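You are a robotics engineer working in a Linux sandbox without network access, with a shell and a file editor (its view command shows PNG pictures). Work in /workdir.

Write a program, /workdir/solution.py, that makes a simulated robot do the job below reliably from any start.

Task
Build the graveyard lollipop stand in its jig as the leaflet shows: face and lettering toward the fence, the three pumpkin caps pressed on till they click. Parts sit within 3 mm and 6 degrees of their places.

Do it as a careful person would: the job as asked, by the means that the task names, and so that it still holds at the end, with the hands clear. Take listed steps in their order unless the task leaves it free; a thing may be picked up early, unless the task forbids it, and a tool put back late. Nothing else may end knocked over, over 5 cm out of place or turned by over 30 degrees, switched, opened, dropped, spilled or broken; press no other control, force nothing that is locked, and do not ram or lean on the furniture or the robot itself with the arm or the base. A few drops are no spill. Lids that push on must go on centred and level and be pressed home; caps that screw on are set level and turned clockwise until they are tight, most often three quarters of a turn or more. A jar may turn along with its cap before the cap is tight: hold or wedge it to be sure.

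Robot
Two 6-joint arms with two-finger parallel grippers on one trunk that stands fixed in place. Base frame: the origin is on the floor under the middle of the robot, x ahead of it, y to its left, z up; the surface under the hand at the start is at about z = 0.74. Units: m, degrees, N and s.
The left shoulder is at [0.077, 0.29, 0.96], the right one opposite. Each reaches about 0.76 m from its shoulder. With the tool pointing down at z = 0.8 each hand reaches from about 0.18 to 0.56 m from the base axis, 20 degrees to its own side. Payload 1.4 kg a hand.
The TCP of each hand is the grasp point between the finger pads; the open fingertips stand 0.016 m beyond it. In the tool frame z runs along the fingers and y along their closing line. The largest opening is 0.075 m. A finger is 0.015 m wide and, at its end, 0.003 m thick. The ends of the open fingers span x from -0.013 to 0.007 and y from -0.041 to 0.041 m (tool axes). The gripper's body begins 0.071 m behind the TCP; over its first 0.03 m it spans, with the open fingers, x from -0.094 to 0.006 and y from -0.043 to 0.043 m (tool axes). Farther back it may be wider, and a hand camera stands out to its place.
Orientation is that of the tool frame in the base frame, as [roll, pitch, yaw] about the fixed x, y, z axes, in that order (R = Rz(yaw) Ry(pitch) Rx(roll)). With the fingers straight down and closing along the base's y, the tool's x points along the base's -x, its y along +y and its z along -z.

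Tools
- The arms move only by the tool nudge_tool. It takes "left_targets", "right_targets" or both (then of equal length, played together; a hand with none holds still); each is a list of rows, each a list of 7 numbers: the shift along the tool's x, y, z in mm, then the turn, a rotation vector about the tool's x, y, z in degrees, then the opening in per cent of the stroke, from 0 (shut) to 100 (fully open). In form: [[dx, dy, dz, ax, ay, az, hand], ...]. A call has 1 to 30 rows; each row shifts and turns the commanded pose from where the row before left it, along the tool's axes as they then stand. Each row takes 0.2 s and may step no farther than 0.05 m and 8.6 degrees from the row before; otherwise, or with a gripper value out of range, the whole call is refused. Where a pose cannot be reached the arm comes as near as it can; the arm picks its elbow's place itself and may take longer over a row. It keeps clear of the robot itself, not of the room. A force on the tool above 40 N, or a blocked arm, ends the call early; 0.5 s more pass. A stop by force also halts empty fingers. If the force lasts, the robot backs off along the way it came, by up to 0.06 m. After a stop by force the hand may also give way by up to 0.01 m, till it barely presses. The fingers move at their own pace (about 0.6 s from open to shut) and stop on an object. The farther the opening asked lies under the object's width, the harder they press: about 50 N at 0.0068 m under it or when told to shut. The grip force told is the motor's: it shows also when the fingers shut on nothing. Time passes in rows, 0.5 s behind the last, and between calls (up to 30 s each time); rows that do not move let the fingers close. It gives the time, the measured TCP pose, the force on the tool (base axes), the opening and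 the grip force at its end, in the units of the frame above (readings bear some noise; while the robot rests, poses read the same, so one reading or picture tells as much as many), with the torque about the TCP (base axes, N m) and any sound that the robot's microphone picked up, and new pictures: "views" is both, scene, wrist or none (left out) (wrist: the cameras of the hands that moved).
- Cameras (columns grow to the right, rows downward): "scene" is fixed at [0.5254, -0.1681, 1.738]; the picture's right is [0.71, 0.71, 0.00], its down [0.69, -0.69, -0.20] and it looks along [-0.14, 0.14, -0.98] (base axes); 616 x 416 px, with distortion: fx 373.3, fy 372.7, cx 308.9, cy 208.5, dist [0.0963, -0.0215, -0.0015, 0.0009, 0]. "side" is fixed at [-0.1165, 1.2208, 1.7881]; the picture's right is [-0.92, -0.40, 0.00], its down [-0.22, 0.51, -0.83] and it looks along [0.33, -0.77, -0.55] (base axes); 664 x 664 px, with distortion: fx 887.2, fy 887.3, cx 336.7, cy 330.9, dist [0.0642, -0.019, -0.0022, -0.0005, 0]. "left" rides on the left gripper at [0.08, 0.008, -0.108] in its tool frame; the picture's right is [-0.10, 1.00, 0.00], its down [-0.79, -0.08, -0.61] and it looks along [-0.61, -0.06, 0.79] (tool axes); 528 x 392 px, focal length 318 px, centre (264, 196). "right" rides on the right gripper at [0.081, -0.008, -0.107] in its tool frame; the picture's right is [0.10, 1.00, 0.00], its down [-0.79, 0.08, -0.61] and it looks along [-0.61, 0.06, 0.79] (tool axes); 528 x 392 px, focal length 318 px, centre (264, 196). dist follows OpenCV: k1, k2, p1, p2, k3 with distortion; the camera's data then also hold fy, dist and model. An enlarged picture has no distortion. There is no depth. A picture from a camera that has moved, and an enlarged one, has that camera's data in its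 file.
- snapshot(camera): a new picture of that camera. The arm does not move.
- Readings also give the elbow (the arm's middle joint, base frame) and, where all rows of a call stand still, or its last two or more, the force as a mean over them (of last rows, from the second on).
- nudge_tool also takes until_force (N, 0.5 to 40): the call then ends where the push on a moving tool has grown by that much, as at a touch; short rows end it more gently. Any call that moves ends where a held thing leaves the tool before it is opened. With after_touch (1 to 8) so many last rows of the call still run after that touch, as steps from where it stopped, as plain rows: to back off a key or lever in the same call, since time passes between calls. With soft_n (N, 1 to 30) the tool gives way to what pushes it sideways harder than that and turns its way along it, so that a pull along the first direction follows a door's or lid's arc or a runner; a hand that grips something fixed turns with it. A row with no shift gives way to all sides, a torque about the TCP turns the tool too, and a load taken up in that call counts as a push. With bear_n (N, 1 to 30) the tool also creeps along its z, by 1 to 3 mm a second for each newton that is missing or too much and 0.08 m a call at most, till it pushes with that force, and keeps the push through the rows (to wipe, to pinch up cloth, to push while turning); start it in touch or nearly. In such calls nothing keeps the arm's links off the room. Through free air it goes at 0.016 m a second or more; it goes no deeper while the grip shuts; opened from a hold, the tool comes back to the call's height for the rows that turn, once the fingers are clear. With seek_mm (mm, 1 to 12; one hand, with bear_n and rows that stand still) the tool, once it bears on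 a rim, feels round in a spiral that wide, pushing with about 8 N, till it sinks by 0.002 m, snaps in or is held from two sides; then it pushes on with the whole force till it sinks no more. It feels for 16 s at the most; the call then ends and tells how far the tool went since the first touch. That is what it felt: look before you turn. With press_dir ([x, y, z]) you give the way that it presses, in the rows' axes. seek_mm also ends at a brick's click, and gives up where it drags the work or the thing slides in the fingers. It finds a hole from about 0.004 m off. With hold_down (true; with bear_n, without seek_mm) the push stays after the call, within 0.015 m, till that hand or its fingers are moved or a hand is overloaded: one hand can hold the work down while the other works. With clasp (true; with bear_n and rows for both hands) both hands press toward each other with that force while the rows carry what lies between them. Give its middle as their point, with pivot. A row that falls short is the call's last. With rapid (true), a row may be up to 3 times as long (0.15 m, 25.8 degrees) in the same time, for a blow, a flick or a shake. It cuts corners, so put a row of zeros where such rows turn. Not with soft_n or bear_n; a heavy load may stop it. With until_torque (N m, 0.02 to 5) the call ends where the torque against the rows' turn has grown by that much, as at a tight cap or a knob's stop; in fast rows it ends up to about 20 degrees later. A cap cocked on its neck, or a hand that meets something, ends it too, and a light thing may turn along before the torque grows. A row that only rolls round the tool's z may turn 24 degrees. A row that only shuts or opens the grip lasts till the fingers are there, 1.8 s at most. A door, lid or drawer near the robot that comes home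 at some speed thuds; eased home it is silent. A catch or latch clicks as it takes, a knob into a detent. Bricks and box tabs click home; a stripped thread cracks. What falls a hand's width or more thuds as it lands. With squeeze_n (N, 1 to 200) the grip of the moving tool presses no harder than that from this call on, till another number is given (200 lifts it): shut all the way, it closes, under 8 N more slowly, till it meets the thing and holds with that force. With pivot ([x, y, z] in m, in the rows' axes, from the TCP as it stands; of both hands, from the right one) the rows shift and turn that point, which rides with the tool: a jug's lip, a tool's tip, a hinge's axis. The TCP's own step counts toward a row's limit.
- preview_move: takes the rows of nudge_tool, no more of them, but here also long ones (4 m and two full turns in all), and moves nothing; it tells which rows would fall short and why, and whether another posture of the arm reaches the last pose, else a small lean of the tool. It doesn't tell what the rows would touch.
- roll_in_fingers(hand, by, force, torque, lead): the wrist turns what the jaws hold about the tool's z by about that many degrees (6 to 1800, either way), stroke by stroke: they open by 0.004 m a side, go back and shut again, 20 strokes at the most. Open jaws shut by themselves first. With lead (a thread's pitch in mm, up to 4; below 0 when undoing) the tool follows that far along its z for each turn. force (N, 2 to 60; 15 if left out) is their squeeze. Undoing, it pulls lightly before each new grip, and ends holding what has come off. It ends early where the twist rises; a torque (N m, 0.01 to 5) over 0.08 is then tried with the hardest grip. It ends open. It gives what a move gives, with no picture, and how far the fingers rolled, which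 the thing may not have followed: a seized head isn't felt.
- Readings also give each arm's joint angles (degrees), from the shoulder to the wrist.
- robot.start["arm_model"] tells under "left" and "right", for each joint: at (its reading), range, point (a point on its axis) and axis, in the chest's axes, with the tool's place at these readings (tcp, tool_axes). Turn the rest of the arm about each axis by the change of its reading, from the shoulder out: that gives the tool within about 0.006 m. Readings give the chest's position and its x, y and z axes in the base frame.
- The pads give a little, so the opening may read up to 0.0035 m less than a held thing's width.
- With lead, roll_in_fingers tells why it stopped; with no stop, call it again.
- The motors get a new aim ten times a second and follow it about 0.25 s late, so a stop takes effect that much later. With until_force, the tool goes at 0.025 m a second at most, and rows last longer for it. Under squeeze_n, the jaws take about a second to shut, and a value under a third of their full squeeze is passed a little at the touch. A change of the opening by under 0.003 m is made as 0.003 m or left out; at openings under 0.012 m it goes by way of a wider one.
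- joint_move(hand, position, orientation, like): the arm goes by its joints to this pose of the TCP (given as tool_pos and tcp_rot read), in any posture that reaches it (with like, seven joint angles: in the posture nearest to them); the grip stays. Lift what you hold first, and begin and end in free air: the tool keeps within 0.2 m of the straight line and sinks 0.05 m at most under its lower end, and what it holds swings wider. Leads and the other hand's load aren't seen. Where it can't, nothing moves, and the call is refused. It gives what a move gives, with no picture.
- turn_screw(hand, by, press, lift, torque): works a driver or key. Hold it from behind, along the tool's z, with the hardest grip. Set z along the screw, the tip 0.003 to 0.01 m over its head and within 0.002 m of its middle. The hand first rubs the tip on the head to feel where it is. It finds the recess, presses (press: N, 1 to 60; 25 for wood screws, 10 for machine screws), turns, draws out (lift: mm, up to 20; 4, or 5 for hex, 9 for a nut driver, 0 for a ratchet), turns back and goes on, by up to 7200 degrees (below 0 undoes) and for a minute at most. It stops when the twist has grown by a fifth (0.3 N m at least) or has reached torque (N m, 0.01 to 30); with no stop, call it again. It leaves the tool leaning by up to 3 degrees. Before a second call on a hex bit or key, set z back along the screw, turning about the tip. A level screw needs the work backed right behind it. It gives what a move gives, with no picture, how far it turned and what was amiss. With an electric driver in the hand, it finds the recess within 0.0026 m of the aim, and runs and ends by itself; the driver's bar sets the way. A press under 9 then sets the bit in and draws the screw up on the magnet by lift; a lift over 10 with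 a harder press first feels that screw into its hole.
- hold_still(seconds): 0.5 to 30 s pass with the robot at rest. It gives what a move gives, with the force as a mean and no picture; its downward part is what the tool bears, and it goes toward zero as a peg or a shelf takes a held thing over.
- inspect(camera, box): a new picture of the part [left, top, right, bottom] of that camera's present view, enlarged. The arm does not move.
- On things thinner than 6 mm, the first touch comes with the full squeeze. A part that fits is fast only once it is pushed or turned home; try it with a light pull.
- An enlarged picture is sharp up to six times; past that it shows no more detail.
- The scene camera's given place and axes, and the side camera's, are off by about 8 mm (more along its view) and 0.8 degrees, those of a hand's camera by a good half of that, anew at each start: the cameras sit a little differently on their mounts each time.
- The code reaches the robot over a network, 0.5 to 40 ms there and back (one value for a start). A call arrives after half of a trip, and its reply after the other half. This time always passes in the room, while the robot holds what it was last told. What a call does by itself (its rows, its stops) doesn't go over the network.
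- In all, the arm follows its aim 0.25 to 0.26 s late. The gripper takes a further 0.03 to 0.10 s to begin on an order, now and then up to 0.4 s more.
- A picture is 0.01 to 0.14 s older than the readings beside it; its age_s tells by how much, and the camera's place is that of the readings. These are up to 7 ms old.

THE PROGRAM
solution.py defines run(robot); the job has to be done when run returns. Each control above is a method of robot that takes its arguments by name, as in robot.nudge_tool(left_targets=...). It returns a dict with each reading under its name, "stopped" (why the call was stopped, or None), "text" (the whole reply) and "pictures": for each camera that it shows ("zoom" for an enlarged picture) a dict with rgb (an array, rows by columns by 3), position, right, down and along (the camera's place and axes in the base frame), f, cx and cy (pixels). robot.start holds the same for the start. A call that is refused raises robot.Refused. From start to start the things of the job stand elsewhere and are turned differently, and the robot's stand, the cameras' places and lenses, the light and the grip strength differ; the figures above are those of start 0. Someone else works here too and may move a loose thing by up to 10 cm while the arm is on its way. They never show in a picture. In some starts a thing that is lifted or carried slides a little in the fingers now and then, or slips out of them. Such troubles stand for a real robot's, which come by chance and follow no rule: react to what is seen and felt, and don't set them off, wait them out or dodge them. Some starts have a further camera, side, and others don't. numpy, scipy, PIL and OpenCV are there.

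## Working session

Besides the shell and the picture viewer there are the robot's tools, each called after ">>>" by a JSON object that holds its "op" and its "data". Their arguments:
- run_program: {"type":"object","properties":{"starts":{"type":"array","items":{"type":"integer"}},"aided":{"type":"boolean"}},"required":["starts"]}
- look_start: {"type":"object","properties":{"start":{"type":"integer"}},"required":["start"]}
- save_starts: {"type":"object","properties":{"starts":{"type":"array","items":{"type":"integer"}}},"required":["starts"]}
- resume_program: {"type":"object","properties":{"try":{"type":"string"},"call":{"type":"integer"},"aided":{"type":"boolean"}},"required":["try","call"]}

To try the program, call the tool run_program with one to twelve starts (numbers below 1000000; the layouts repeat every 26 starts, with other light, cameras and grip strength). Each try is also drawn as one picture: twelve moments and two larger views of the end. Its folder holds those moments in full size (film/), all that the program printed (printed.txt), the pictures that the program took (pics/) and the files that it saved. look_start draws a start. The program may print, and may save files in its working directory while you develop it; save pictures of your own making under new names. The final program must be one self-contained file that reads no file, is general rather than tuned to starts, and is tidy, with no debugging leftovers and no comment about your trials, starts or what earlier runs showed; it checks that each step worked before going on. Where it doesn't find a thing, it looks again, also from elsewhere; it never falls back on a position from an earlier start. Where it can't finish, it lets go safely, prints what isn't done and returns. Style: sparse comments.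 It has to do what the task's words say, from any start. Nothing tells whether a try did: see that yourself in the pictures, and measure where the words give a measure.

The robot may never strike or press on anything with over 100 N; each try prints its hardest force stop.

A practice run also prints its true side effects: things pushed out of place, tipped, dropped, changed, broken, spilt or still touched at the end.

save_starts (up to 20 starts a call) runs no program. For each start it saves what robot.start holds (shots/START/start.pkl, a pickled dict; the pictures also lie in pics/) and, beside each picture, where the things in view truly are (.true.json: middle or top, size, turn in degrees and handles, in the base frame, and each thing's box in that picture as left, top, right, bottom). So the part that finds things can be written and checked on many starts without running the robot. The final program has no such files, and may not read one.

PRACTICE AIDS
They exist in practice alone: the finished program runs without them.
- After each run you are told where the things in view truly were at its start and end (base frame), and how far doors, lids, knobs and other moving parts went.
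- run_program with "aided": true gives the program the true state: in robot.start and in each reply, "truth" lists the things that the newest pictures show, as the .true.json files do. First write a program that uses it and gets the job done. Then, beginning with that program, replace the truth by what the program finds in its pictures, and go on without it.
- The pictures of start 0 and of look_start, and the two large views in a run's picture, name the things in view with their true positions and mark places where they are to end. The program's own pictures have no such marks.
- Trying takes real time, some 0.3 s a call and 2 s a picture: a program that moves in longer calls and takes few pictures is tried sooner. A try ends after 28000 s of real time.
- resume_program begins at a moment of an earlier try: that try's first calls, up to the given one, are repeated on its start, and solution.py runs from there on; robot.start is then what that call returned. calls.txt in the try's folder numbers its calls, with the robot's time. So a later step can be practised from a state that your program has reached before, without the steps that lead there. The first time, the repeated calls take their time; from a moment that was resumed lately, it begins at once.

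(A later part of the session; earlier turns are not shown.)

>>> {"op": "run_program", "data": {"starts": [22,23,24,25,225,47]}}

```text
start 22: the program ran to its end; ended at 3478 s after 2516 calls; force stops 0; side effects: none; picture: runs/050_start22/film.png
truly, at the start (base frame, m): pegged tree half middle [0.515, -0.495, 0.816], turned -92.0 degrees; forked tree half middle [0.583, -0.497, 0.817], turned -92.0 degrees; round gravestone middle [0.374, -0.531, 0.782], turned -92.0 degrees; cross gravestone middle [0.444, -0.533, 0.788], turned -92.0 degrees; pointed gravestone middle [0.376, -0.451, 0.786], turned -92.0 degrees; plywood ghost middle [0.446, -0.453, 0.796], turned -92.0 degrees; fence post middle [0.648, -0.227, 0.768], turned 20.0 degrees; fence post middle [0.602, -0.057, 0.768], turned -98.0 degrees; fence post middle [0.605, 0.067, 0.768], turned 103.0 degrees; fence rail middle [0.435, -0.24, 0.756], turned -88.0 degrees; yellow ball lollipop middle [0.328, -0.09, 0.748], turned -160.0 degrees; purple ball lollipop middle [0.342, -0.316, 0.748], turned 53.0 degrees; red ball lollipop middle [0.676, 0.059, 0.748], turned 19.0 degrees; pumpkin cap middle [0.416, 0.088, 0.771], turned -96.0 degrees; pumpkin cap middle [0.481, 0.081, 0.771], turned -96.0 degrees; pumpkin cap middle [0.545, 0.075, 0.771], turned -96.0 degrees
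truly, at the end (base frame, m): pegged tree half middle [0.571, -0.325, 0.824], turned -90.0 degrees; forked tree half middle [0.571, -0.324, 0.839], turned 0.0 degrees; round gravestone middle [0.549, -0.137, 0.79], turned -90.0 degrees; cross gravestone middle [0.549, -0.195, 0.796], turned -90.0 degrees; pointed gravestone middle [0.549, -0.253, 0.794], turned -90.0 degrees; plywood ghost middle [0.601, -0.253, 0.804], turned -90.0 degrees; fence post middle [0.499, -0.34, 0.781], turned 34.0 degrees; fence post middle [0.499, -0.235, 0.781], turned -124.0 degrees; fence post middle [0.499, -0.13, 0.781], turned 58.0 degrees; fence rail middle [0.499, -0.235, 0.794], turned -90.0 degrees; yellow ball lollipop middle [0.602, -0.122, 0.8], turned 75.0 degrees; purple ball lollipop middle [0.601, -0.16, 0.799], turned 105.0 degrees; red ball lollipop middle [0.599, -0.2, 0.799], turned -160.0 degrees; pumpkin cap middle [0.499, -0.34, 0.811], turned -128.0 degrees; pumpkin cap middle [0.499, -0.235, 0.811], turned -54.0 degrees; pumpkin cap middle [0.499, -0.13, 0.811], turned -37.0 degrees
the right arm cannot go on
The stand is built.
calls 2516 real 3584 in calls 2731

start 23: the program ran to its end; ended at 4429 s after 3168 calls; force stops 0; side effects: none; picture: runs/050_start23/film.png
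truly, at the start (base frame, m): pegged tree half middle [0.527, -0.323, 0.816], turned -94.0 degrees; forked tree half middle [0.595, -0.328, 0.817], turned -94.0 degrees; round gravestone middle [0.385, -0.353, 0.782], turned -94.0 degrees; cross gravestone middle [0.455, -0.358, 0.788], turned -94.0 degrees; pointed gravestone middle [0.391, -0.273, 0.786], turned -94.0 degrees; plywood ghost middle [0.46, -0.278, 0.796], turned -94.0 degrees; fence post middle [0.474, 0.068, 0.768], turned -86.0 degrees; fence post middle [0.614, 0.073, 0.753], turned -23.0 degrees; fence post middle [0.707, 0.063, 0.768], turned -68.0 degrees; fence rail middle [0.48, -0.093, 0.756], turned -95.0 degrees; yellow ball lollipop middle [0.388, 0.111, 0.748], turned 156.0 degrees; purple ball lollipop middle [0.381, 0.066, 0.748], turned 145.0 degrees; red ball lollipop middle [0.369, -0.115, 0.748], turned 115.0 degrees; pumpkin cap middle [0.531, 0.245, 0.771], turned -99.0 degrees; pumpkin cap middle [0.595, 0.235, 0.771], turned -99.0 degrees; pumpkin cap middle [0.659, 0.225, 0.771], turned -99.0 degrees
truly, at the end (base frame, m): pegged tree half middle [0.621, -0.175, 0.824], turned -89.0 degrees; forked tree half middle [0.622, -0.175, 0.839], turned 1.0 degrees; round gravestone middle [0.599, 0.013, 0.79], turned -90.0 degrees; cross gravestone middle [0.599, -0.045, 0.796], turned -90.0 degrees; pointed gravestone middle [0.599, -0.103, 0.794], turned -89.0 degrees; plywood ghost middle [0.651, -0.103, 0.804], turned -90.0 degrees; fence post middle [0.55, -0.19, 0.781], turned -123.0 degrees; fence post middle [0.549, 0.02, 0.781], turned -10.0 degrees; fence post middle [0.549, -0.085, 0.781], turned -82.0 degrees; fence rail middle [0.549, -0.085, 0.794], turned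 -90.0 degrees; yellow ball lollipop middle [0.651, 0.029, 0.8], turned 77.0 degrees; purple ball lollipop middle [0.654, -0.011, 0.799], turned 76.0 degrees; red ball lollipop middle [0.651, -0.049, 0.799], turned 81.0 degrees; pumpkin cap middle [0.549, 0.02, 0.811], turned 111.0 degrees; pumpkin cap middle [0.549, -0.085, 0.811], turned -177.0 degrees; pumpkin cap middle [0.55, -0.19, 0.811], turned -68.0 degrees
the arm fell short
out of reach
The stand is built.
calls 3168 real 4654 in calls 3697

start 24: the program ran to its end; ended at 2967 s after 2146 calls; force stops 0; side effects: none; picture: runs/050_start24/film.png
truly, at the start (base frame, m): pegged tree half middle [0.515, -0.322, 0.816], turned -96.0 degrees; forked tree half middle [0.582, -0.329, 0.817], turned -96.0 degrees; round gravestone middle [0.371, -0.348, 0.782], turned -96.0 degrees; cross gravestone middle [0.441, -0.355, 0.788], turned -96.0 degrees; pointed gravestone middle [0.38, -0.268, 0.786], turned -96.0 degrees; plywood ghost middle [0.449, -0.275, 0.796], turned -96.0 degrees; fence post middle [0.654, 0.258, 0.768], turned 64.0 degrees; fence post middle [0.642, 0.298, 0.768], turned 30.0 degrees; fence post middle [0.513, 0.31, 0.768], turned -5.0 degrees; fence rail middle [0.4, -0.048, 0.756], turned -95.0 degrees; yellow ball lollipop middle [0.314, 0.025, 0.748], turned -177.0 degrees; purple ball lollipop middle [0.317, 0.21, 0.748], turned 115.0 degrees; red ball lollipop middle [0.407, 0.1, 0.748], turned -90.0 degrees; pumpkin cap middle [0.429, 0.274, 0.771], turned -90.0 degrees; pumpkin cap middle [0.494, 0.274, 0.771], turned -90.0 degrees; pumpkin cap middle [0.559, 0.274, 0.771], turned -90.0 degrees
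truly, at the end (base frame, m): pegged tree half middle [0.572, -0.124, 0.824], turned 90.0 degrees; forked tree half middle [0.572, -0.124, 0.839], turned 0.0 degrees; round gravestone middle [0.55, 0.063, 0.79], turned -90.0 degrees; cross gravestone middle [0.55, 0.006, 0.796], turned -90.0 degrees; pointed gravestone middle [0.55, -0.052, 0.794], turned -90.0 degrees; plywood ghost middle [0.602, -0.053, 0.804], turned -91.0 degrees; fence post middle [0.5, -0.034, 0.781], turned 12.0 degrees; fence post middle [0.5, 0.071, 0.781], turned -45.0 degrees; fence post middle [0.499, -0.139, 0.781], turned -122.0 degrees; fence rail middle [0.5, -0.034, 0.794], turned -90.0 degrees; yellow ball lollipop middle [0.604, 0.079, 0.799], turned 76.0 degrees; purple ball lollipop middle [0.6, 0.037, 0.799], turned 75.0 degrees; red ball lollipop middle [0.602, -0.001, 0.799], turned 76.0 degrees; pumpkin cap middle [0.5, 0.071, 0.811], turned -36.0 degrees; pumpkin cap middle [0.499, -0.139, 0.811], turned -149.0 degrees; pumpkin cap middle [0.5, -0.034, 0.811], turned 153.0 degrees
The stand is built.
calls 2146 real 3193 in calls 2453

start 25: the program ran to its end; ended at 3416 s after 2273 calls; force stops 0; side effects: none; picture: runs/050_start25/film.png
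truly, at the start (base frame, m): pegged tree half middle [0.545, -0.288, 0.816], turned -83.0 degrees; forked tree half middle [0.613, -0.28, 0.817], turned -83.0 degrees; round gravestone middle [0.411, -0.344, 0.782], turned -83.0 degrees; cross gravestone middle [0.48, -0.336, 0.788], turned -83.0 degrees; pointed gravestone middle [0.401, -0.264, 0.786], turned -83.0 degrees; plywood ghost middle [0.471, -0.256, 0.796], turned -83.0 degrees; fence post middle [0.665, -0.006, 0.768], turned 66.0 degrees; fence post middle [0.459, 0.069, 0.768], turned 100.0 degrees; fence post middle [0.659, 0.215, 0.748], turned -47.0 degrees; fence rail middle [0.423, -0.035, 0.756], turned -90.0 degrees; yellow ball lollipop middle [0.709, 0.142, 0.748], turned 61.0 degrees; purple ball lollipop middle [0.335, 0.026, 0.748], turned -119.0 degrees; red ball lollipop middle [0.326, -0.087, 0.748], turned 24.0 degrees; pumpkin cap middle [0.396, 0.282, 0.771], turned -86.0 degrees; pumpkin cap middle [0.461, 0.287, 0.771], turned -86.0 degrees; pumpkin cap middle [0.526, 0.292, 0.771], turned -86.0 degrees
truly, at the end (base frame, m): pegged tree half middle [0.572, -0.125, 0.824], turned -89.0 degrees; forked tree half middle [0.572, -0.126, 0.839], turned 0.0 degrees; round gravestone middle [0.549, 0.063, 0.79], turned -90.0 degrees; cross gravestone middle [0.55, 0.005, 0.796], turned -90.0 degrees; pointed gravestone middle [0.55, -0.053, 0.794], turned -90.0 degrees; plywood ghost middle [0.601, -0.053, 0.804], turned -90.0 degrees; fence post middle [0.5, -0.14, 0.781], turned 65.0 degrees; fence post middle [0.5, -0.035, 0.781], turned 88.0 degrees; fence post middle [0.499, 0.07, 0.781], turned -102.0 degrees; fence rail middle [0.499, -0.035, 0.794], turned -90.0 degrees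; yellow ball lollipop middle [0.6, 0.074, 0.799], turned 134.0 degrees; purple ball lollipop middle [0.603, 0.041, 0.8], turned 118.0 degrees; red ball lollipop middle [0.602, 0.001, 0.799], turned 76.0 degrees; pumpkin cap middle [0.5, -0.14, 0.811], turned 157.0 degrees; pumpkin cap middle [0.5, -0.035, 0.811], turned -54.0 degrees; pumpkin cap middle [0.499, 0.07, 0.811], turned 98.0 degrees
the post is not where it seemed to be
The stand is built.
calls 2273 real 3627 in calls 2766

start 225: the program ran to its end; ended at 4102 s after 2996 calls; force stops 0; side effects: none; picture: runs/050_start225/film.png
truly, at the start (base frame, m): pegged tree half middle [0.533, -0.343, 0.816], turned -77.0 degrees; forked tree half middle [0.6, -0.328, 0.817], turned -77.0 degrees; round gravestone middle [0.406, -0.414, 0.782], turned -77.0 degrees; cross gravestone middle [0.474, -0.398, 0.788], turned -77.0 degrees; pointed gravestone middle [0.388, -0.336, 0.786], turned -77.0 degrees; plywood ghost middle [0.456, -0.32, 0.796], turned -77.0 degrees; fence post middle [0.493, 0.072, 0.768], turned 39.0 degrees; fence post middle [0.79, 0.15, 0.768], turned 128.0 degrees; fence post middle [0.42, 0.243, 0.768], turned 129.0 degrees; fence rail middle [0.483, -0.078, 0.756], turned -86.0 degrees; yellow ball lollipop middle [0.352, 0.139, 0.748], turned 105.0 degrees; purple ball lollipop middle [0.38, -0.11, 0.748], turned -170.0 degrees; red ball lollipop middle [0.385, 0.039, 0.748], turned 160.0 degrees; pumpkin cap middle [0.501, 0.237, 0.771], turned -90.0 degrees; pumpkin cap middle [0.566, 0.237, 0.771], turned -90.0 degrees; pumpkin cap middle [0.631, 0.238, 0.771], turned -90.0 degrees
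truly, at the end (base frame, m): pegged tree half middle [0.621, -0.175, 0.824], turned -90.0 degrees; forked tree half middle [0.62, -0.174, 0.839], turned 0.0 degrees; round gravestone middle [0.599, 0.013, 0.79], turned -91.0 degrees; cross gravestone middle [0.599, -0.044, 0.796], turned -91.0 degrees; pointed gravestone middle [0.599, -0.102, 0.794], turned -90.0 degrees; plywood ghost middle [0.651, -0.103, 0.804], turned -90.0 degrees; fence post middle [0.549, 0.02, 0.781], turned 12.0 degrees; fence post middle [0.549, -0.19, 0.781], turned -60.0 degrees; fence post middle [0.549, -0.085, 0.781], turned 34.0 degrees; fence rail middle [0.549, -0.084, 0.794], turned -90.0 degrees; yellow ball lollipop middle [0.648, 0.029, 0.799], turned 76.0 degrees; purple ball lollipop middle [0.651, -0.01, 0.799], turned 74.0 degrees; red ball lollipop middle [0.648, -0.049, 0.799], turned 78.0 degrees; pumpkin cap middle [0.549, -0.19, 0.811], turned 83.0 degrees; pumpkin cap middle [0.549, -0.085, 0.811], turned -156.0 degrees; pumpkin cap middle [0.549, 0.02, 0.811], turned -142.0 degrees
out of reach
out of reach
the cap is not where it seemed to be
The stand is built.
calls 2996 real 4277 in calls 3395

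start 47: the program ran to its end; ended at 4123 s after 2957 calls; force stops 0; side effects: none; picture: runs/050_start47/film.png
truly, at the start (base frame, m): pegged tree half middle [0.532, -0.318, 0.816], turned -87.0 degrees; forked tree half middle [0.6, -0.314, 0.817], turned -87.0 degrees; round gravestone middle [0.395, -0.367, 0.782], turned -87.0 degrees; cross gravestone middle [0.465, -0.362, 0.788], turned -87.0 degrees; pointed gravestone middle [0.39, -0.287, 0.786], turned -87.0 degrees; plywood ghost middle [0.46, -0.283, 0.796], turned -87.0 degrees; fence post middle [0.602, 0.116, 0.768], turned 172.0 degrees; fence post middle [0.63, 0.238, 0.768], turned -63.0 degrees; fence post middle [0.373, 0.118, 0.768], turned 0.0 degrees; fence rail middle [0.432, 0.014, 0.756], turned -93.0 degrees; yellow ball lollipop middle [0.712, 0.305, 0.748], turned -119.0 degrees; purple ball lollipop middle [0.662, 0.126, 0.748], turned 134.0 degrees; red ball lollipop middle [0.295, -0.106, 0.748], turned 145.0 degrees; pumpkin cap middle [0.4, 0.291, 0.771], turned -87.0 degrees; pumpkin cap middle [0.465, 0.294, 0.771], turned -87.0 degrees; pumpkin cap middle [0.53, 0.297, 0.771], turned -87.0 degrees
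truly, at the end (base frame, m): pegged tree half middle [0.571, -0.125, 0.824], turned 90.0 degrees; forked tree half middle [0.571, -0.125, 0.839], turned 0.0 degrees; round gravestone middle [0.549, 0.063, 0.79], turned -90.0 degrees; cross gravestone middle [0.549, 0.005, 0.796], turned -90.0 degrees; pointed gravestone middle [0.549, -0.053, 0.794], turned -89.0 degrees; plywood ghost middle [0.601, -0.053, 0.804], turned -91.0 degrees; fence post middle [0.499, 0.07, 0.781], turned -123.0 degrees; fence post middle [0.499, -0.034, 0.781], turned -133.0 degrees; fence post middle [0.499, -0.139, 0.781], turned -5.0 degrees; fence rail middle [0.499, -0.034, 0.794], turned -90.0 degrees; yellow ball lollipop middle [0.601, 0.075, 0.799], turned 76.0 degrees; purple ball lollipop middle [0.598, 0.037, 0.799], turned 49.0 degrees; red ball lollipop middle [0.601, 0.002, 0.799], turned 74.0 degrees; pumpkin cap middle [0.499, -0.139, 0.811], turned 142.0 degrees; pumpkin cap middle [0.499, -0.034, 0.811], turned 143.0 degrees; pumpkin cap middle [0.499, 0.07, 0.811], turned 98.0 degrees
The stand is built.
calls 2957 real 4381 in calls 3437
```

```bash
cd /workdir && cat dev/leans.py | head -30; python3 dev/leans.py 050; ls runs/050_start225 | grep -v "^fit_\|^survey_\|^state" 
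```

```text
import sys,glob,re
for d in sorted(glob.glob(f'runs/{sys.argv[1]}*')):
    out={k:[] for k in ('yellow','purple','red')}; last=None; step=''; call=0
    for l in open(d+'/trace.txt'):
        m=re.match(r'\s+\[(\d+)\] (\w+)(.*)',l)
        if m:
            call=int(m[1])
            if m[2]=='pick':
                for k in out:
                    if k in m[3]: out[k].append('P')
        m=re.match(r'\s+fit \d+ (\w+)',l)
        if m and m[1]!='base': last=m[1]
        m=re.match(r'\s+result ([\d.]+) .* lean (\S+) (\S+)',l)
        if m and last in out and float(m[1])<9: out[last].append(f'{call}:({m[2]},{m[3]})')
    print(d)
    for k,v in out.items(): print('  ',k[0],' '.join(v))
runs/050_start22
   y P 682:(-4.0,-0.0) 707:(-3.7,-0.1) 1041:(-3.6,-0.1) 1741:(-3.5,-0.5) 1859:(-3.6,-0.4) 2350:(-3.5,-3.3) 2385:(-3.4,-3.8) 2409:(-4.0,-3.9) P 2467:(0.5,-0.2) 2476:(0.6,-0.1)
   p P 814:(-3.8,2.0) 838:(-3.8,1.4) P 913:(-1.0,0.5) 1041:(0.1,0.1) 1741:(0.3,0.1) 1859:(0.1,0.2) 2350:(0.3,0.2) 2476:(0.0,0.1)
   r P P 1032:(2.2,1.6) 1041:(2.4,1.8) 1741:(3.5,2.7) 1776:(3.4,2.7) 1802:(3.7,2.8) P 1850:(0.1,0.2) 1859:(0.1,0.2) 2350:(-3.3,-0.8) 2476:(-3.4,-0.7)
runs/050_start225
   y P 753:(-3.5,0.7) 1018:(-3.7,0.6) 1823:(-3.7,1.8) 1856:(-3.5,2.0) 1880:(-3.5,1.9) P 1974:(-0.2,-3.7) 1983:(-0.4,-3.5) 2656:(3.3,-3.5) 2691:(3.7,-3.8) 2716:(3.7,-3.8) P 2801:(-2.3,3.4) 2824:(-2.2,3.6) P 2928:(-3.3,1.9) 2940:(-3.7,1.6) 2975:(-3.3,1.6)
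   p P 874:(-0.1,0.1) 1018:(-0.0,-0.0) 1823:(0.4,0.0) 1983:(0.3,0.2) 2656:(0.1,0.1) 2940:(-0.1,-0.0)
   r P 982:(-4.0,0.2) 1004:(-3.9,0.4) 1018:(-3.6,0.3) 1823:(-3.4,0.2) 1983:(-3.5,0.3) 2656:(-3.7,0.3) 2940:(-3.6,0.3)
runs/050_start23
   y P 647:(-3.8,-1.1) 668:(-3.9,-1.0) P 745:(-3.4,-0.5) 998:(-3.7,0.6) 1919:(-3.9,1.1) 1955:(-3.9,1.0) 1979:(-4.0,1.1) P 2067:(-1.8,-3.5) 2090:(-2.1,-4.0) P 2156:(-3.8,3.6) 2178:(-3.9,3.6) P 2237:(0.3,0.7) 2246:(0.3,1.0) 3123:(0.5,0.7)
   p P 854:(1.4,-0.1) 998:(1.3,-0.3) 1919:(3.5,-0.3) 2246:(3.6,0.0) 3123:(3.6,-0.0)
   r P 989:(3.4,0.7) 998:(3.4,0.5) 1919:(3.6,1.5) 2246:(3.6,1.9) 2278:(3.6,2.0) 2304:(3.6,2.1) P 2411:(3.3,3.9) 2436:(3.6,4.0) P 2493:(3.2,3.6) 2514:(3.6,3.9) P 2571:(-0.2,-0.2) 3123:(-0.1,0.2)
runs/050_start24
   y P 442:(3.2,0.9) 670:(3.6,0.7) 1391:(3.6,0.8) 1652:(3.5,1.1) 2103:(3.8,0.8)
   p P 544:(-1.9,-0.5) 670:(-1.8,-0.6) 1391:(-2.9,-3.5) 1424:(-3.0,-3.8) 1464:(-2.9,-3.8) P 1533:(-0.8,-3.5) 1652:(-1.2,-3.7) 2103:(-1.1,-3.5)
   r P 661:(1.4,-0.3) 670:(1.1,-0.4) 1391:(2.3,-3.3) 1436:(2.5,-3.5) 1558:(2.7,-3.9) P 1643:(0.2,-3.2) 1652:(0.1,-3.4) 2103:(0.4,-3.5)
runs/050_start25
   y P 772:(-0.7,-3.3) 998:(-0.7,-3.1) 1695:(-0.9,-3.2) 2204:(-1.1,-3.5)
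   p P 880:(0.3,1.1) 998:(0.7,1.3) 1695:(1.5,2.1) 2204:(-0.2,1.9)
   r P 989:(0.3,0.1) 998:(-0.3,-0.1) 1695:(0.4,0.2) 2204:(-1.4,0.0)
runs/050_start47
   y P P 629:(3.8,0.9) 869:(3.8,0.9) 1546:(3.9,1.4) 1579:(3.7,1.6) 1617:(3.9,1.8) P 1673:(-3.7,0.4) 1880:(-3.7,3.0) 1917:(-3.4,4.0) 1942:(-3.9,3.7) P 2016:(-0.4,-0.5) 2437:(3.7,3.4) 2474:(4.0,3.6) 2511:(3.9,3.7) P 2567:(-1.0,-3.6) 2826:(-2.9,-3.5) 2861:(-3.9,-3.7) 2885:(-3.8,-3.8) P 2941:(-0.1,-3.6)
   p P P 742:(3.5,1.3) 869:(3.6,1.1) 1546:(3.7,1.7) 1591:(3.8,1.6) 1693:(4.1,2.3) P 1775:(-3.7,-3.6) 1796:(-3.8,-3.7) P 1869:(-0.2,-0.2) 1880:(-0.6,-0.1) 2437:(3.7,3.7) 2486:(3.9,3.5) 2590:(3.9,3.6) P 2683:(-3.3,3.8) 2706:(-3.3,3.4) P 2814:(-3.5,-3.3) 2826:(-3.7,-3.6)
   r P 860:(-0.3,-0.1) 869:(-0.3,-0.1) 1546:(0.1,0.0) 1880:(0.1,0.3) 2437:(0.1,0.4) 2826:(-0.0,0.1)
calls.txt
edges.pkl
film
film.png
log.pkl
pics
printed.txt
solution.py
trace.txt
```

View /workdir/runs/050_start225/film.png

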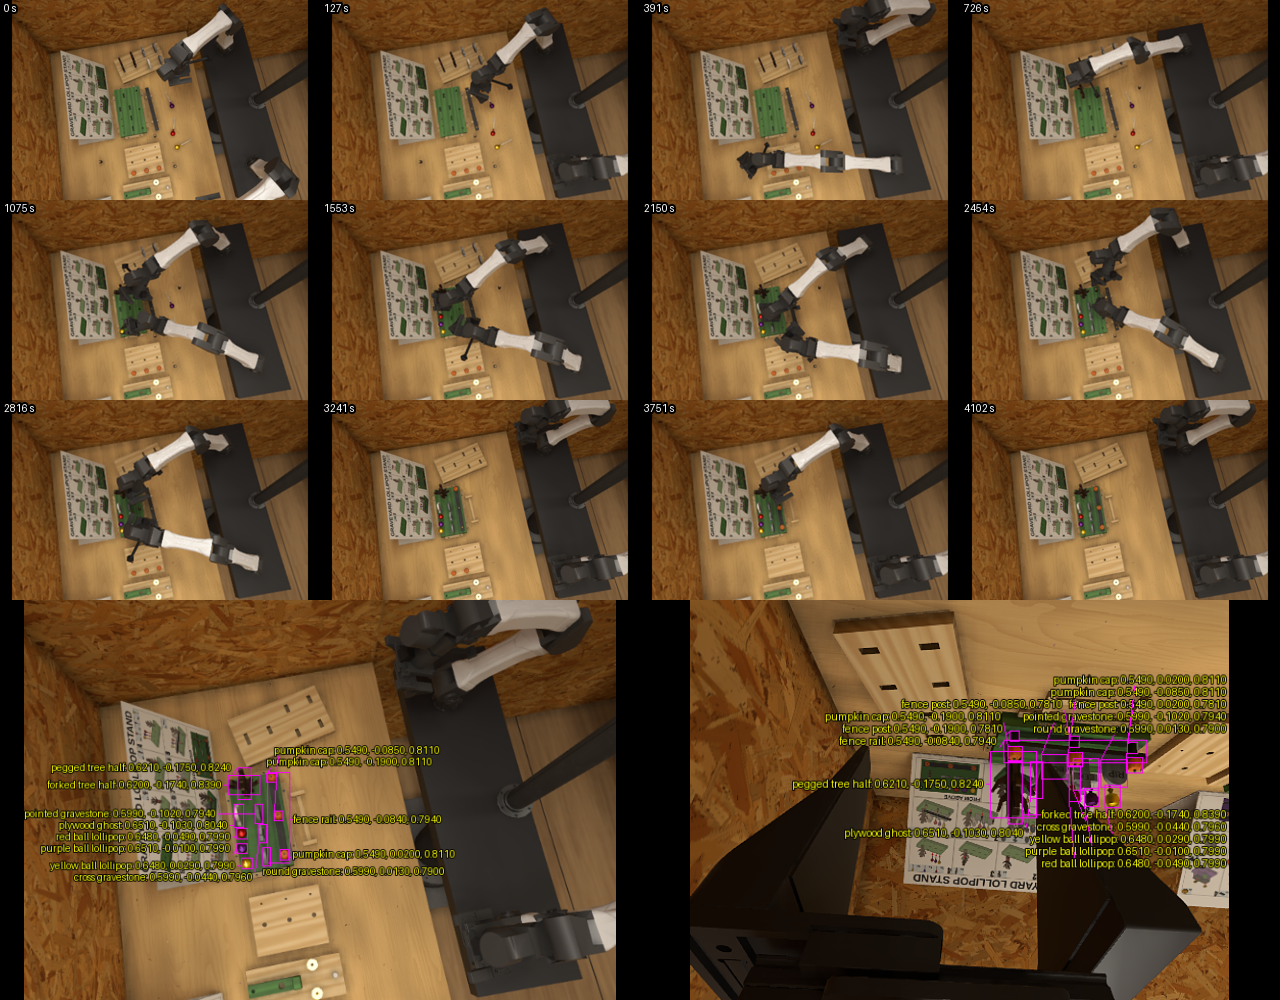

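```bash
cd /workdir && cat dev/trace.py | grep -n "result" -B3 -A8 | head -50; for s in 22 23 24 25 225 47; do echo == $s; awk '/^ +fit [0-9]+ /{ if ($3!="base") last=$3 } /^ +result/{ if (last=="yellow"||last=="purple"||last=="red") r[last]=$0 } END{print "y" r["yellow"]; print "p" r["purple"]; print "r" r["red"]}' runs/050_start$s/trace.txt | cut -c1-110; done
```

```text
31-            I+=[I[0]*0]*(len(I)%2)
32-            cv2.imwrite(f'fit_{_nfit[0]:03d}_{kind[0]}.jpg',np.hstack([np.vstack(I[k:k+2]) for k in range(0,len(I),2)]),[cv2.IMWRITE_JPEG_QUALITY,80])
33-def _trace(self,tag,a,pose,goal,arm):
34:    if tag=='result': M=inv(goal)@pose; print(f'    result {a*1000:.1f}',(M[:3,3]*1000).round(1),f'lean {M[0,2]*57.3:.1f} {M[1,2]*57.3:.1f} yaw {heading(M):.0f}'); return
35-    print(f'    {tag}',np.round(np.array(a)*(1 if tag=='push' else 1000),1),mmdeg(inv(goal)@pose).round(1) if tag!='push' else (arm.pose[:3,3]*1000).round(1),'F',arm.force,'w',round(arm.width*1000,1),'CLICK' if self.rig.clicked else '')
36-Hands.trace=_trace
37-Survey.trace=lambda s,p,f: print('    find',p.kind,f and (round(f.merit,2),(apply(inv(s.rig.base.pose)@f.pose,anchor(p.kind))*1000).round(),round(angle(f.pose[:3,2],UP))))
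38-def _wrap(cls,name,show):
39-    f=getattr(cls,name)
40-    def g(self,*a,**k):
41-        print(f'  [{self.rig.robot.n}] {name}',show(self,*a,**k)); return f(self,*a,**k)
42-    setattr(cls,name,g)
== 22
y    result 1.0 [0.3 0.5 0.4] lean 0.6 -0.1 yaw -1
p    result 0.7 [-0.4  0.4 -0. ] lean 0.0 0.1 yaw 2
r    result 2.7 [ 0.5 -0.2  0. ] lean -3.4 -0.7 yaw 0
== 23
y    result 1.2 [-0.1  0.3  0.6] lean 0.5 0.7 yaw -0
p    result 2.9 [-0.5 -0.4  0.7] lean 3.6 -0.0 yaw 1
r    result 1.1 [-0.3 -0.9  0.7] lean -0.1 0.2 yaw 1
== 24
y    result 3.4 [-0.3  0.6  0.5] lean 3.8 0.8 yaw 1
p    result 2.7 [0.1 0.6 0.3] lean -1.1 -3.5 yaw 0
r    result 3.1 [0.9 0.3 0.3] lean 0.4 -3.5 yaw -1
== 25
y    result 3.4 [-0.3  0.   0.8] lean -1.1 -3.5 yaw -90
p    result 1.7 [ 0.6 -0.1  0.2] lean -0.2 1.9 yaw 45
r    result 0.6 [0.9 0.5 0.1] lean -1.4 0.0 yaw 0
== 225
y    result 3.1 [-0.1 -0.9  0.4] lean -3.3 1.6 yaw 0
p    result 0.8 [-0.   0.5  0.6] lean -0.1 -0.0 yaw -1
r    result 2.8 [ 0.5 -0.7  0.5] lean -3.6 0.3 yaw 0
== 47
y    result 2.7 [0.3 0.6 0.6] lean -0.1 -3.6 yaw -0
p    result 3.8 [0.7 0.5 0.6] lean -3.7 -3.6 yaw -0
r    result 0.7 [-0.4  0.1  0.5] lean -0.0 0.1 yaw -2
```

```bash
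cd /workdir && for s in 22 23 25 225; do echo == $s; grep -n -B7 -A3 -E "^(the |out of|no )" runs/050_start$s/trace.txt | grep -v " fit " | cut -c1-150; done
```

```text
== 22
214-  [937] survey lost: []
215-  [937] examine red [-322.   12.    3.] tilt 76
216-      SHORT right hand would fall short: row 4, 5, 6, 7, 8, 9, 10, 11, 12, 14, 15, 16, 17, 18, 19, 20, 21, 22, 23 (row 4: the arm would meet the r
217-      SHORT right hand would fall short: row 4, 5, 6, 7, 8, 9, 10, 11, 12, 14, 15, 16, 17, 18, 19, 20, 21, 22, 23 (row 4: the arm would meet the r
218-      SHORT right hand would fall short: row 4, 5, 6, 7, 8, 9, 10, 11, 12, 14, 15, 16, 17, 18, 19, 20, 21, 22, 23 (row 4: the arm would meet the r
219-      SHORT right hand would fall short: row 4, 5, 6, 7, 8, 9, 10, 11, 13, 14, 15, 16, 17, 18, 19, 20, 21, 22 (row 4: the arm would meet the robot
220-      SHORT right hand would fall short: row 4, 5, 6, 7, 8, 9, 10, 11, 13, 14, 15, 16, 17, 18, 19, 20, 21, 22 (row 4: the arm would meet the robot
221:the right arm cannot go on
222-  [950] recover 
223-  [961] survey lost: []
224-  [961] examine red [-322.   12.    3.] tilt 76
== 23
49-    shut [-0.2  0.   0.7] [ 0.1 -1.   0.6  0.1  0.  -0.3] F [0.9 1.  0.3] w 8.3 
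50-  [286] let_go right w 5.8 F [-0.1 -0.5 -1.2]
51-  [291] insert left tilt 90 at [  0.  23. 108.]
52-  [304] insert left tilt 90 at [  0.  23. 108.]
53:the arm fell short
54-  [312] recover 
55-  [313] insert left tilt 90 at [  0.  23. 108.]
--
792-    hover [-1.6 -0.6 14.8] [-1.6 -0.6 14.8  0.1 -0.5  0.4] F [-0.5 -0.2 -0.5] w 21.4 
798-    hover [-1.4 -0.7 12.8] [-1.4 -0.7 12.8  0.2 -0.3  0.5] F [-0.3  0.6  0.2] w 21.4 
799:out of reach
800-  [2949] recover 
801-  [2950] insert left tilt 40 at [ 4.  1. 11.]
== 25
29-  [195] set_down right
30-    down 0 [ 2.7 -0.1  1.5 -0.  -0.7 -0.2] F [0.4 0.4 0.8] w 6.7 
31-  [203] let_go right w 6.7 F [0.4 0.4 0.8]
32-  [221] survey lost: []
33-  [221] examine post [106. 248. -20.] tilt 90
35:the post is not where it seemed to be
36-  [234] recover 
37-    find post (np.float64(0.47), array([208., 271., -20.]), 90)
38-  [244] survey lost: []
== 225
20-      stretched 4.1
21-      rough (0.014,) inf
22-  [159] pick left post w15 play 30 tilt 67 at [-4.  1. 23.]
27:out of reach
28-  [191] recover 
29-  [203] survey lost: []
30-  [203] examine post [191. 237.  -4.] tilt 2
--
36-      stretched 3.9
37-      rough (0.014,) inf
38-  [218] pick left post w15 play 30 tilt 67 at [-3.  0. 22.]
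43:out of reach
44-  [250] recover 
45-  [262] survey lost: []
46-  [262] examine post [191. 235.  -3.] tilt 2
--
645-  [2402] set_down left
646-    down 0 [ 1.1 -0.6  2.   0.1 -0.4  0.1] F [-0.4  1.   2.5] w 21.5 
647-  [2412] let_go left w 21.5 F [-0.4  1.   2.5]
648-  [2429] survey lost: []
649-  [2429] examine cap [-275.  145.  -19.] tilt 0
651:the cap is not where it seemed to be
652-  [2443] recover 
653-    fallen cap 0.51
654-  [2453] survey lost: []
```

```bash
cd /workdir && cat src/50_rig.py
```

```text
# ------------------------------------------------------------------- robot

# Unknowns of an arm: joint zeros, sag under load, shift and turn of its camera and of its mount, shift of its tool.
ARM_SPREAD = np.r_[0.5, 0.5, 0.5, 2.6, 1.6, 2.8, 0, 0.025, 0.06, 0.14, 0, 0, [4.5 * MM] * 3, [0.35 * DEG] * 3,
                   [2 * MM] * 3, 0.25 * DEG, 0.3 * DEG, 0, [3.5 * MM] * 3]
SAG = np.array([0, 0.025, 0.04, 0.16, 0, 0])
DOWNWARD = np.array([0.0, 30, 90, 60, 90, 0])
BASE_SPREAD = np.array([0.02, 0.02, 1.5])
PLAY = 0.07
LEVER = np.array([0.5, 0.5, 0.4, 0.25, 0.2, 0.1]) * DEG
FRICTION = np.array([0.2, 0.5, -0.7, 0.7, 0.5, 0.5])
STIFFNESS = np.array([80.0, 80, 80, 10, 10, 10]) * DEG
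PARKED = np.array([0.0, -48, 124, 73, 90, 0])
RAISED = np.array([0.0, -30, 75, 25, 90, 0])


def zero_errors(read, errors):
    return errors[..., :6] + (SAG + errors[..., 6:12]) * gravity(read)


def tool_shift(hand, errors):
    """The shift with which the readings make up for the joint zeros while the tool points down."""
    return errors[..., 24:] + 1.1 * (forward(hand, DOWNWARD) - forward(hand, DOWNWARD + errors[..., :6]))[..., :3, 3]


def true_joints(hand, read, errors):
    return displaced(hand, read + zero_errors(read, errors), tool_shift(hand, errors))


def true_stand(hand, errors):
    at = frame(None, mount(hand))
    return at @ rx(-0.4 * SIDE[hand]) @ ry(-0.35) @ motion(errors[..., 18:24]) @ inv(at)


def camera_pose(picture):
    axes = np.array([picture['right'], picture['down'], picture['along']]).T
    return frame(Rotation.from_matrix(axes).as_matrix(), picture['position'])


def rows_through(start, aims):
    """Steps of permitted length through the poses, and for each step the pose that it heads for."""
    steps = twist(inv(np.concatenate([start[None], aims[:-1]])) @ aims)
    counts = np.maximum(norm(steps[:, :3], axis=1) / 0.048, norm(steps[:, 3:], axis=1) / DEG / 8.4).astype(int) + 1
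    ways = [motion(np.linspace(0, 1, count + 1)[:, None] * step) for step, count in zip(steps, counts)]
    return np.vstack([twist(inv(way[:-1]) @ way[1:]) for way in ways]), np.repeat(np.arange(len(aims)), counts)


class Arm:
    def __init__(self, hand):
        self.hand = hand
        self.errors = np.zeros(len(ARM_SPREAD))
        self.stand = true_stand(hand, self.errors)
        self.balance = np.ones(3)
        self.opening = WIDE
        self.held = self.grip = self.span = self.aim = self.sent = None
        self.stopped = False

    def note(self, reply):
        def value(name):
            return np.array(reply[f'{self.hand}_{name}'], float)

        self.reading = frame(Rotation.from_euler('xyz', value('tcp_rot'), degrees=True).as_matrix(), value('tool_pos'))
        self.read = inverse(self.hand, self.reading)
        if not self.read[2] > STRAIGHT + 4:
            self.read = np.delete(value('joint angles'), 2)
        self.width = float(value('grip_width'))
        self.force = value('ft_force')  # dev
        if self.held:
            self.held.pose = self.pose @ self.grip

    def allow_for_lag(self):
        """Has further moves count from where the arm has come to rest, unless something is holding it off."""
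        self.aim = self.reading if norm((self.reading - self.sent)[:3, 3]) < 0.016 else self.sent

    def forward(self, q):
        return forward(self.hand, q, self.stand)

    def inverse(self, pose):
        return inverse(self.hand, inv(self.stand) @ pose)

    def reachable(self, poses):
        """The poses before the first that is out of reach."""
        return poses[np.isfinite(self.inverse(poses)).all(1).cumprod() > 0]

    @property
    def q(self):
        return true_joints(self.hand, self.read, self.errors)

    @property
    def pose(self):
        return self.forward(self.q)

    @property
    def stretched(self):
        return self.q[2] < 55

    @property
    def commanded(self):
        q = true_joints(self.hand, inverse(self.hand, self.aim), self.errors)
        return q if np.isfinite(q).all() else self.q

    @property
    def lens(self):
        return LENS[self.hand] @ motion(self.errors[12:18])

    def about_read(self, q):
        q = displaced(self.hand, q, tool_shift(self.hand, self.errors), -1)
        return q - zero_errors(q - zero_errors(q, self.errors), self.errors)

    def as_read(self, q):
        read = self.about_read(q)
        return 2 * read - self.about_read(true_joints(self.hand, read, self.errors))

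    def leeway(self, q):
        """Room to each joint's limits, in degrees; other limits of the posture are scaled to count alike."""
        read = self.about_read(q)
        room = np.minimum(read - Q_LOW, Q_HIGH - read)
        room[..., 0] = np.minimum(room[..., 0], (np.minimum(wrist_radius(read), wrist_radius(q)) - 0.05) / 0.004)
        elbow = np.array((read[..., 2] - STRAIGHT - 7) / 2.5)
        folded = (read[..., 2] > 118) & (room.min(-1) > -9)
        elbow[folded] = gap_to_own_arm(self.hand, read[folded]) / (0.8 * MM)
        room[..., 2] = np.minimum(room[..., 2], elbow)
        return np.nan_to_num(room, nan=-9)

    def strain(self, q):
        """Cost of postures: it grows toward the limits and is infinite past them."""
        room = self.leeway(q)
        return np.where(room.min(-1) > 0, np.exp(-np.abs(room) / 4).sum(-1), np.inf)

    def lean(self, q, point):
        """How far the joints have to be sent beyond the posture q for each newton of downward push at the point."""
        wrench = -np.r_[UP, np.cross(point - self.forward(q)[:3, 3], UP)]
        return wrench @ jacobian(self.hand, q) / STIFFNESS

    def spheres(self, q=None, opening=None):
        """Centres and radii of the spheres round the arm and what it holds."""
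        q = self.q if q is None else q
        X, radii = arm_at(self, q, self.width if opening is None else opening), RADII
        if self.held:
            skin = SKINS[self.held.kind]
            X = np.concatenate([X, apply(self.forward(q) @ self.grip, skin)], -2)
            radii = np.r_[radii, np.full(len(skin), MM)]
        return X, radii

    def hold(self):
        return Grip(self, inv(self.grip), self.span)

    def blockers(self):
        half = shift(y=self.width / 2)
        return [(FINGER, self.pose @ half), (FINGER, self.pose @ np.diag([1, -1, 1, 1]) @ half), (PALM, self.pose)]


SKINS = {kind: shape.skin() for kind, shape in SHAPES.items()}


class Rig:
    """Both arms, their calibration against the base, and the things round them."""

    def __init__(self, robot):
        self.robot = robot
        self.arms = [Arm(hand) for hand in SIDE]
        self.clicked = False
        self.note(robot.start)
        for arm in self.arms:
            arm.aim = arm.sent = arm.reading
        self.things = [fixture(np.eye(4), (-130, 160), (-445, 445), (790, 854)),
                       zone(np.eye(4), (-130, 164), (-449, 449), (786, 858)),
                       zone(np.eye(4), (-130, 10), (-50, 50), (850, 1800))]
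        self.base = None
        self.sightings = []
        self.z = np.zeros(3 + 2 * len(ARM_SPREAD))
        self.root = np.eye(len(self.z))

    def note(self, reply):
        for arm in self.arms:
            arm.note(reply)
        self.clicked |= any(sound in str(reply.get('heard')) for sound in ('snap', 'click'))
        return reply

    def other(self, arm):
        return self.arms[arm is self.arms[0]]

    def loose(self, *but):
        """The things whose place is known and that no hand holds."""
        held = [arm.held for arm in self.arms]
        return [thing for thing in self.things if not thing.lost and thing not in (*but, *held)]

    # Calibration

    def unknowns(self, z, arm):
        n = len(ARM_SPREAD)
        x, y, turn = np.moveaxis(z[..., :3] * BASE_SPREAD, -1, 0)
        first = 3 + n * self.arms.index(arm)
        return shift(x, y) @ self.first_base @ rz(turn), z[..., first:first + n] * ARM_SPREAD

    def camera_on_base(self, z, arm, read):
        base, errors = self.unknowns(z, arm)
        tool = forward(arm.hand, true_joints(arm.hand, read, errors), true_stand(arm.hand, errors))
        return inv(base) @ tool @ LENS[arm.hand] @ motion(errors[..., 12:18])

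    def sensitivity(self, arm, read):
        """Change of the camera's pose, in its own axes, with the unknowns and with the joints' play."""
        back = inv(self.camera_on_base(self.z, arm, read))
        by_z = twist(back @ self.camera_on_base(self.z + 0.01 * np.eye(len(self.z)), arm, read)).T / 0.01
        play = PLAY + np.repeat([0, 10], 3) * norm(tool_shift(arm.hand, arm.errors))
        return by_z, twist(back @ self.camera_on_base(self.z, arm, read + np.diag(play))).T

    def eye(self, arm):
        by_z, by_play = self.sensitivity(arm, arm.read)
        A = np.c_[1.5 * by_z @ self.root, 1.5 * by_play, np.diag([0.5 * MM] * 3 + [0.1 * DEG] * 3)]
        pose = arm.pose @ arm.lens
        guess = Guess(pose, about=pose)
        guess.root = np.linalg.cholesky(A @ A.T)
        return Eye(guess, arm.balance, self.hands())

    def learn(self, arm, eye):
        """Refits the unknowns with one more sighting of the base."""
        A = np.c_[adjoint(inv(eye.pose)) @ eye.guess.gain(), self.sensitivity(arm, arm.read)[1]]
        whiten = np.linalg.inv(np.linalg.cholesky(A @ A.T + np.diag([0.2 * MM] * 3 + [0.03 * DEG] * 3) ** 2))
        self.sightings.append((arm, arm.read, inv(eye.pose) @ self.base.pose, whiten))
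        self.adjust()

    def adjust(self):
        for _ in range(3):
            H, g = np.eye(len(self.z)), -self.z
            for seer, read, back, whiten in self.sightings:
                off = whiten @ twist(back @ self.camera_on_base(self.z, seer, read))
                J = whiten @ self.sensitivity(seer, read)[0]
                weight = 1 / np.sqrt(1 + (off @ off / 20) ** 2)
                H, g = H + weight * J.T @ J, g - weight * J.T @ off
            self.z = self.z + np.linalg.solve(H, g)
        self.root = np.linalg.cholesky(np.linalg.inv(H))
        for arm in self.arms:
            self.base.pose, arm.errors = self.unknowns(self.z, arm)
            arm.stand = true_stand(arm.hand, arm.errors)

    # Pictures

    def hands(self):
        return [blocker for arm in self.arms for blocker in arm.blockers()]

    def blockers(self, *but):
        return [(thing.shape, thing.pose) for thing in self.things
                if thing not in but and thing.kind != 'zone' and not thing.lost]

    def wait(self, seconds=0.5):
        self.note(self.robot.hold_still(seconds=seconds))

    def look(self, arm):
        self.wait()
        return View(self.robot.snapshot(camera=arm.hand)['pictures'][arm.hand], self.eye(arm))

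    def enlarge(self, camera, view, X):
        """An enlarged picture of the part of a view that shows the points X, or None."""
        uv = view.project(X)
        if not view.shows(uv, 0).any():
            return None
        uv = np.clip(uv, 0, view.size)
        most = min(4.0, 4500 * norm(X.mean(0) - view.eye.pose[:3, 3]) / view.f)
        size = view.size * max(((uv.max(0) - uv.min(0) + 16) / view.size).max(), 1 / most)
        if size[0] > 0.8 * view.size[0]:
            return None
        corner = np.clip((uv.max(0) + uv.min(0) - size) / 2, 0, view.size - size)
        box = [int(v) for v in (*corner, *(corner + size))]
        return View(self.robot.inspect(camera=camera, box=box)['pictures']['zoom'], view.eye)

    # Motion

    def clearance(self, arm, q, opening=None, things=None, apart=0.012):
        X, radii = arm.spheres(q, opening)
        return np.minimum(gap_to_room(X, radii, self.loose() if things is None else things),
                          gap_to_spheres(X, radii, *self.other(arm).spheres()) - apart)

    def send(self, arm, aims, spare=4, **options):
        """Plays commanded poses. A few that the arm cannot reach are left out; at more it stops before them."""
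        while len(aims):
            lag = arm.sent @ inv(arm.aim)
            steps, heads = rows_through(arm.sent, drawn_in(arm.hand, lag @ aims))
            rows = np.c_[steps[:30, :3] / MM, steps[:30, 3:] / DEG, np.full(len(steps[:30]), 100 * arm.opening / WIDE)]
            targets = {arm.hand + '_targets': rows.tolist()}
            short = norm(steps) > 1e-6 and re.search(r'short: row (\d+)', self.call('preview_move', **targets)['text'])
            if short:
                beyond = heads[int(short[1]) - 1]
                print('      SHORT', short.string[:150])  # dev
                if not spare:
                    self.send(arm, aims[:beyond], 0, **options)
                    raise Trouble(f'the {arm.hand} arm cannot go on')
                aims, spare = np.delete(aims, beyond, 0), spare - 1
                continue
            reply = self.note(self.call('nudge_tool', **targets, **options))
            if reply['stopped']:
                arm.aim, arm.sent, arm.stopped = arm.reading, arm.reading, True
                raise Trouble(f"the {arm.hand} arm was stopped: {reply['stopped']}")
            moved = functools.reduce(np.matmul, motion(steps[:30]))
            arm.aim, arm.sent = arm.aim @ moved, arm.sent @ moved
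            aims = aims[np.unique(heads[30:])]

    def call(self, tool, **arguments):
        try:
            return getattr(self.robot, tool)(**arguments)
        except self.robot.Refused as refusal:
            raise Trouble(f'a move was refused: {refusal}') from None

    def follow(self, arm, path, tremble=0.0, fade=1.8):
        """Follows joint angles. A tremble, which dies away at the end, keeps the joints' friction from biasing them."""
        tail = np.r_[np.arange(fade, 0.1, -0.2), 0, 0]
        sway = np.r_[np.full(len(path), tremble), tail] * (-1) ** np.arange(len(path) + len(tail))
        path = np.vstack([path] + [path[-1]] * len(tail))
        self.send(arm, forward(arm.hand, arm.as_read(path) + sway[:, None] * FRICTION))

    def straight(self, arm, pose, step):
        """Joint angles along the straight way from the commanded pose."""
        start = arm.forward(arm.commanded)
        way = twist(inv(start) @ pose)
        count = int(max(norm(way[:3]) / step, norm(way[3:]) / DEG / 4)) + 1
        path = arm.inverse(between(start, pose, count))
        if np.isnan(path).any():
            raise Trouble('out of reach')
        return path

    def line(self, arm, pose, step=0.008, tremble=1.0, fade=1.2):
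        self.follow(arm, self.straight(arm, pose, step), tremble, fade)

    def miss(self, arm, pose):
        off = twist(inv(arm.pose) @ pose)
        return norm(off[:3]) + 0.05 * norm(off[3:])

    def settle(self, arm, pose, within=1.0 * MM, tries=3, fade=1.8):
        """Moves to a pose in free air, making up for where the arm comes to rest."""
        for _ in range(tries):
            if self.miss(arm, pose) < within:
                break
            self.line(arm, pose, fade=fade)
            if arm.stretched:
                self.wait()
            arm.allow_for_lag()

    def set_opening(self, arm, opening):
        opening = float(np.clip(opening, 0, WIDE))
        if opening != arm.opening:
            arm.opening = opening
            self.send(arm, np.array([arm.aim] * 3))

    def shut(self, arm, forces):
        arm.opening = 0.0
        for force in forces:
            self.send(arm, np.array([arm.aim] * 3), squeeze_n=force)
            self.wait()

    def waypoints(self, arm, ends):
        """Postures that may serve on the way between two others."""
        tools = arm.forward(ends)
        aside = np.repeat(tools, 12, 0)
        aside[:, :3, 3] += RNG.uniform((-0.03, -0.06, 0.01), (0.08, 0.06, 0.1), (24, 3))
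        offsets = [shift(z=h) @ tools for h in (0.03, 0.07, 0.13)] + [tools @ shift(z=-d) for d in (0.04, 0.09)]
        blend = RNG.uniform(0, 1, (36, 1))
        high = RNG.normal(blend * ends[0] + (1 - blend) * ends[1] - (0, 20, 0, 0, 0, 0), (15, 15, 18, 15, 15, 30))
        raised = [ends - (0, a, b, 0, 0, 0) for a, b in ((8, 0), (18, 0), (25, -15), (40, -25), (0, 15), (10, 25))]
        nodes = np.vstack([arm.inverse(np.concatenate([aside, *offsets])), *raised, high, PARKED, RAISED])
        return nodes[np.isfinite(arm.strain(nodes))]

    def way_out(self, arm, q, opening):
        """Small steps that back the hand out of a cramped posture."""
        way, leeway = [q], min(arm.leeway(q).min(), 0)
        while len(way) < 16 and self.clearance(arm, way[-1][None], opening)[0] < 0.015:
            steps = way[-1] + unit(RNG.standard_normal((150, 6))) * 0.007 / LEVER
            steps = steps[arm.leeway(steps).min(1) >= leeway]
            if not len(steps):
                break
            tool = arm.forward(way[-1])
            moved = arm.forward(steps)[:, :3, 3] - tool[:3, 3]
            way.append(steps[np.argmax(self.clearance(arm, steps, opening) + 0.15 * moved @ (UP - tool[:3, 2]))])
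        return np.array(way)

    def route(self, arm, goal):
        """Joint waypoints of a free way to the goal, or None."""
        opening = arm.width if arm.held else max(arm.width, arm.opening)
        way = self.connect(arm, np.array([arm.q, goal]), opening, 1.5 * MM)
        for slack in (1.5, 3, 5):
            if way is None:
                first, last = (self.way_out(arm, q, opening) for q in (arm.q, goal))
                way = self.connect(arm, np.array([first[-1], last[-1]]), opening, slack * MM)
                way = way if way is None else np.vstack([first[:-1], way, last[-2::-1]])
        return way

    def connect(self, arm, ends, opening, slack):
        nodes = self.waypoints(arm, ends)
        nodes = np.vstack([ends, nodes[self.clearance(arm, nodes, opening) > 0.004]])
        at_ends, leeway = self.clearance(arm, ends, opening), min(arm.leeway(ends).min(), 0) - 1
        length = norm((nodes[:, None] - nodes) * LEVER, axis=2) + 0.03
        free = set()

        def blocked(i, j):
            q = np.linspace(nodes[i], nodes[j], int(length[i, j] / 0.008))
            need = (at_ends + 0.15 * norm((q[:, None] - ends) * LEVER, axis=2)).min(1)
            return (arm.leeway(q).min() < leeway
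                    or (self.clearance(arm, q, opening) < np.minimum(need, 0.015) - slack).any())

        for _ in range(200):
            before = dijkstra(length, indices=0, return_predecessors=True)[1]
            if before[1] < 0:
                break
            way = [1]
            while way[0]:
                way.insert(0, before[way[0]])
            for i, j in zip(way, way[1:]):
                if (i, j) not in free and blocked(i, j):
                    length[i, j] = length[j, i] = np.inf
                    break
                free.add((i, j))
            else:
                return nodes[way]
        return None

    def draw_out(self, arm):
        """Lifts the held part straight out of whatever it sits in."""
        tools = arm.reachable(shift(z=np.arange(0, 0.16, 0.005)) @ arm.pose)
        skins = apply(tools @ arm.grip, SKINS[arm.held.kind])
        gaps = np.minimum(gap_to_things(skins, np.zeros(skins.shape[1]), self.loose()), 4 * MM)
        if len(gaps) and gaps[0] < 1 * MM:
            self.line(arm, tools[gaps.argmax()], 0.004)

    def move(self, arm, goal):
        """Takes the arm to joint angles by a free way, parking the other arm if it is in the way."""
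        if not np.isfinite(goal).all():
            raise Trouble('out of reach')
        if arm.held:
            self.draw_out(arm)
        other = self.other(arm)
        crowded = gap_to_spheres(*arm.spheres(goal[None]), *other.spheres())[0] < 0.012
        way = None if crowded else self.route(arm, goal)
        if way is None and norm((other.q - PARKED) * LEVER) > 0.02:
            self.travel(other, self.route(other, PARKED))
            way = self.route(arm, goal)
        self.travel(arm, way)

    def travel(self, arm, way):
        if way is None:
            raise Trouble('no free way for the arm')
        path = []
        for a, b in zip(way, way[1:]):
            tools = arm.forward(np.linspace(a, b, 21))
            steps = twist(inv(tools[:-1]) @ tools[1:])
            count = int(20 * (norm(steps.reshape(-1, 2, 3), axis=2) / (0.03, 7 * DEG)).max()) + 2
            share = np.linspace(0, 1, count + 1)[1:, None]
            path += [a + (b - a) * share, b[None]]
        path = np.vstack([way[0], *path])
        self.follow(arm, path[1:])
        arm.allow_for_lag()
        if self.miss(arm, arm.forward(way[-1])) > 0.025:
            self.follow(arm, path[norm((path - arm.q) * LEVER, axis=1).argmin()::-1])
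            arm.allow_for_lag()
            raise Trouble('the arm fell short')

    def park(self, arm):
        if norm((arm.q - PARKED) * LEVER) > 0.02:
            self.move(arm, PARKED)

    def vantages(self, arm, point, distances, count=600, tilts=(-15, 60), lift=0.25):
        """Random postures from which the hand's camera has the point in view, clear of the fingers."""
        toward = point - mount(arm.hand)
        yaw = np.arctan2(toward[1], toward[0]) / DEG + RNG.uniform(-90, 90, count)
        roll = RNG.uniform(-110, 110, count) * RNG.uniform(0, 1, count) ** 0.5
        tools = tool_pose(yaw, RNG.uniform(*tilts, count), roll)
        spot = unit(np.array([0, -lift, 1])) * RNG.uniform(*distances, (count, 1))
        tools[:, :3, 3] = point - (tools @ arm.lens @ frame(None, spot))[:, :3, 3]
        q = arm.inverse(tools)
        return q[arm.strain(q) < 0.6]
```

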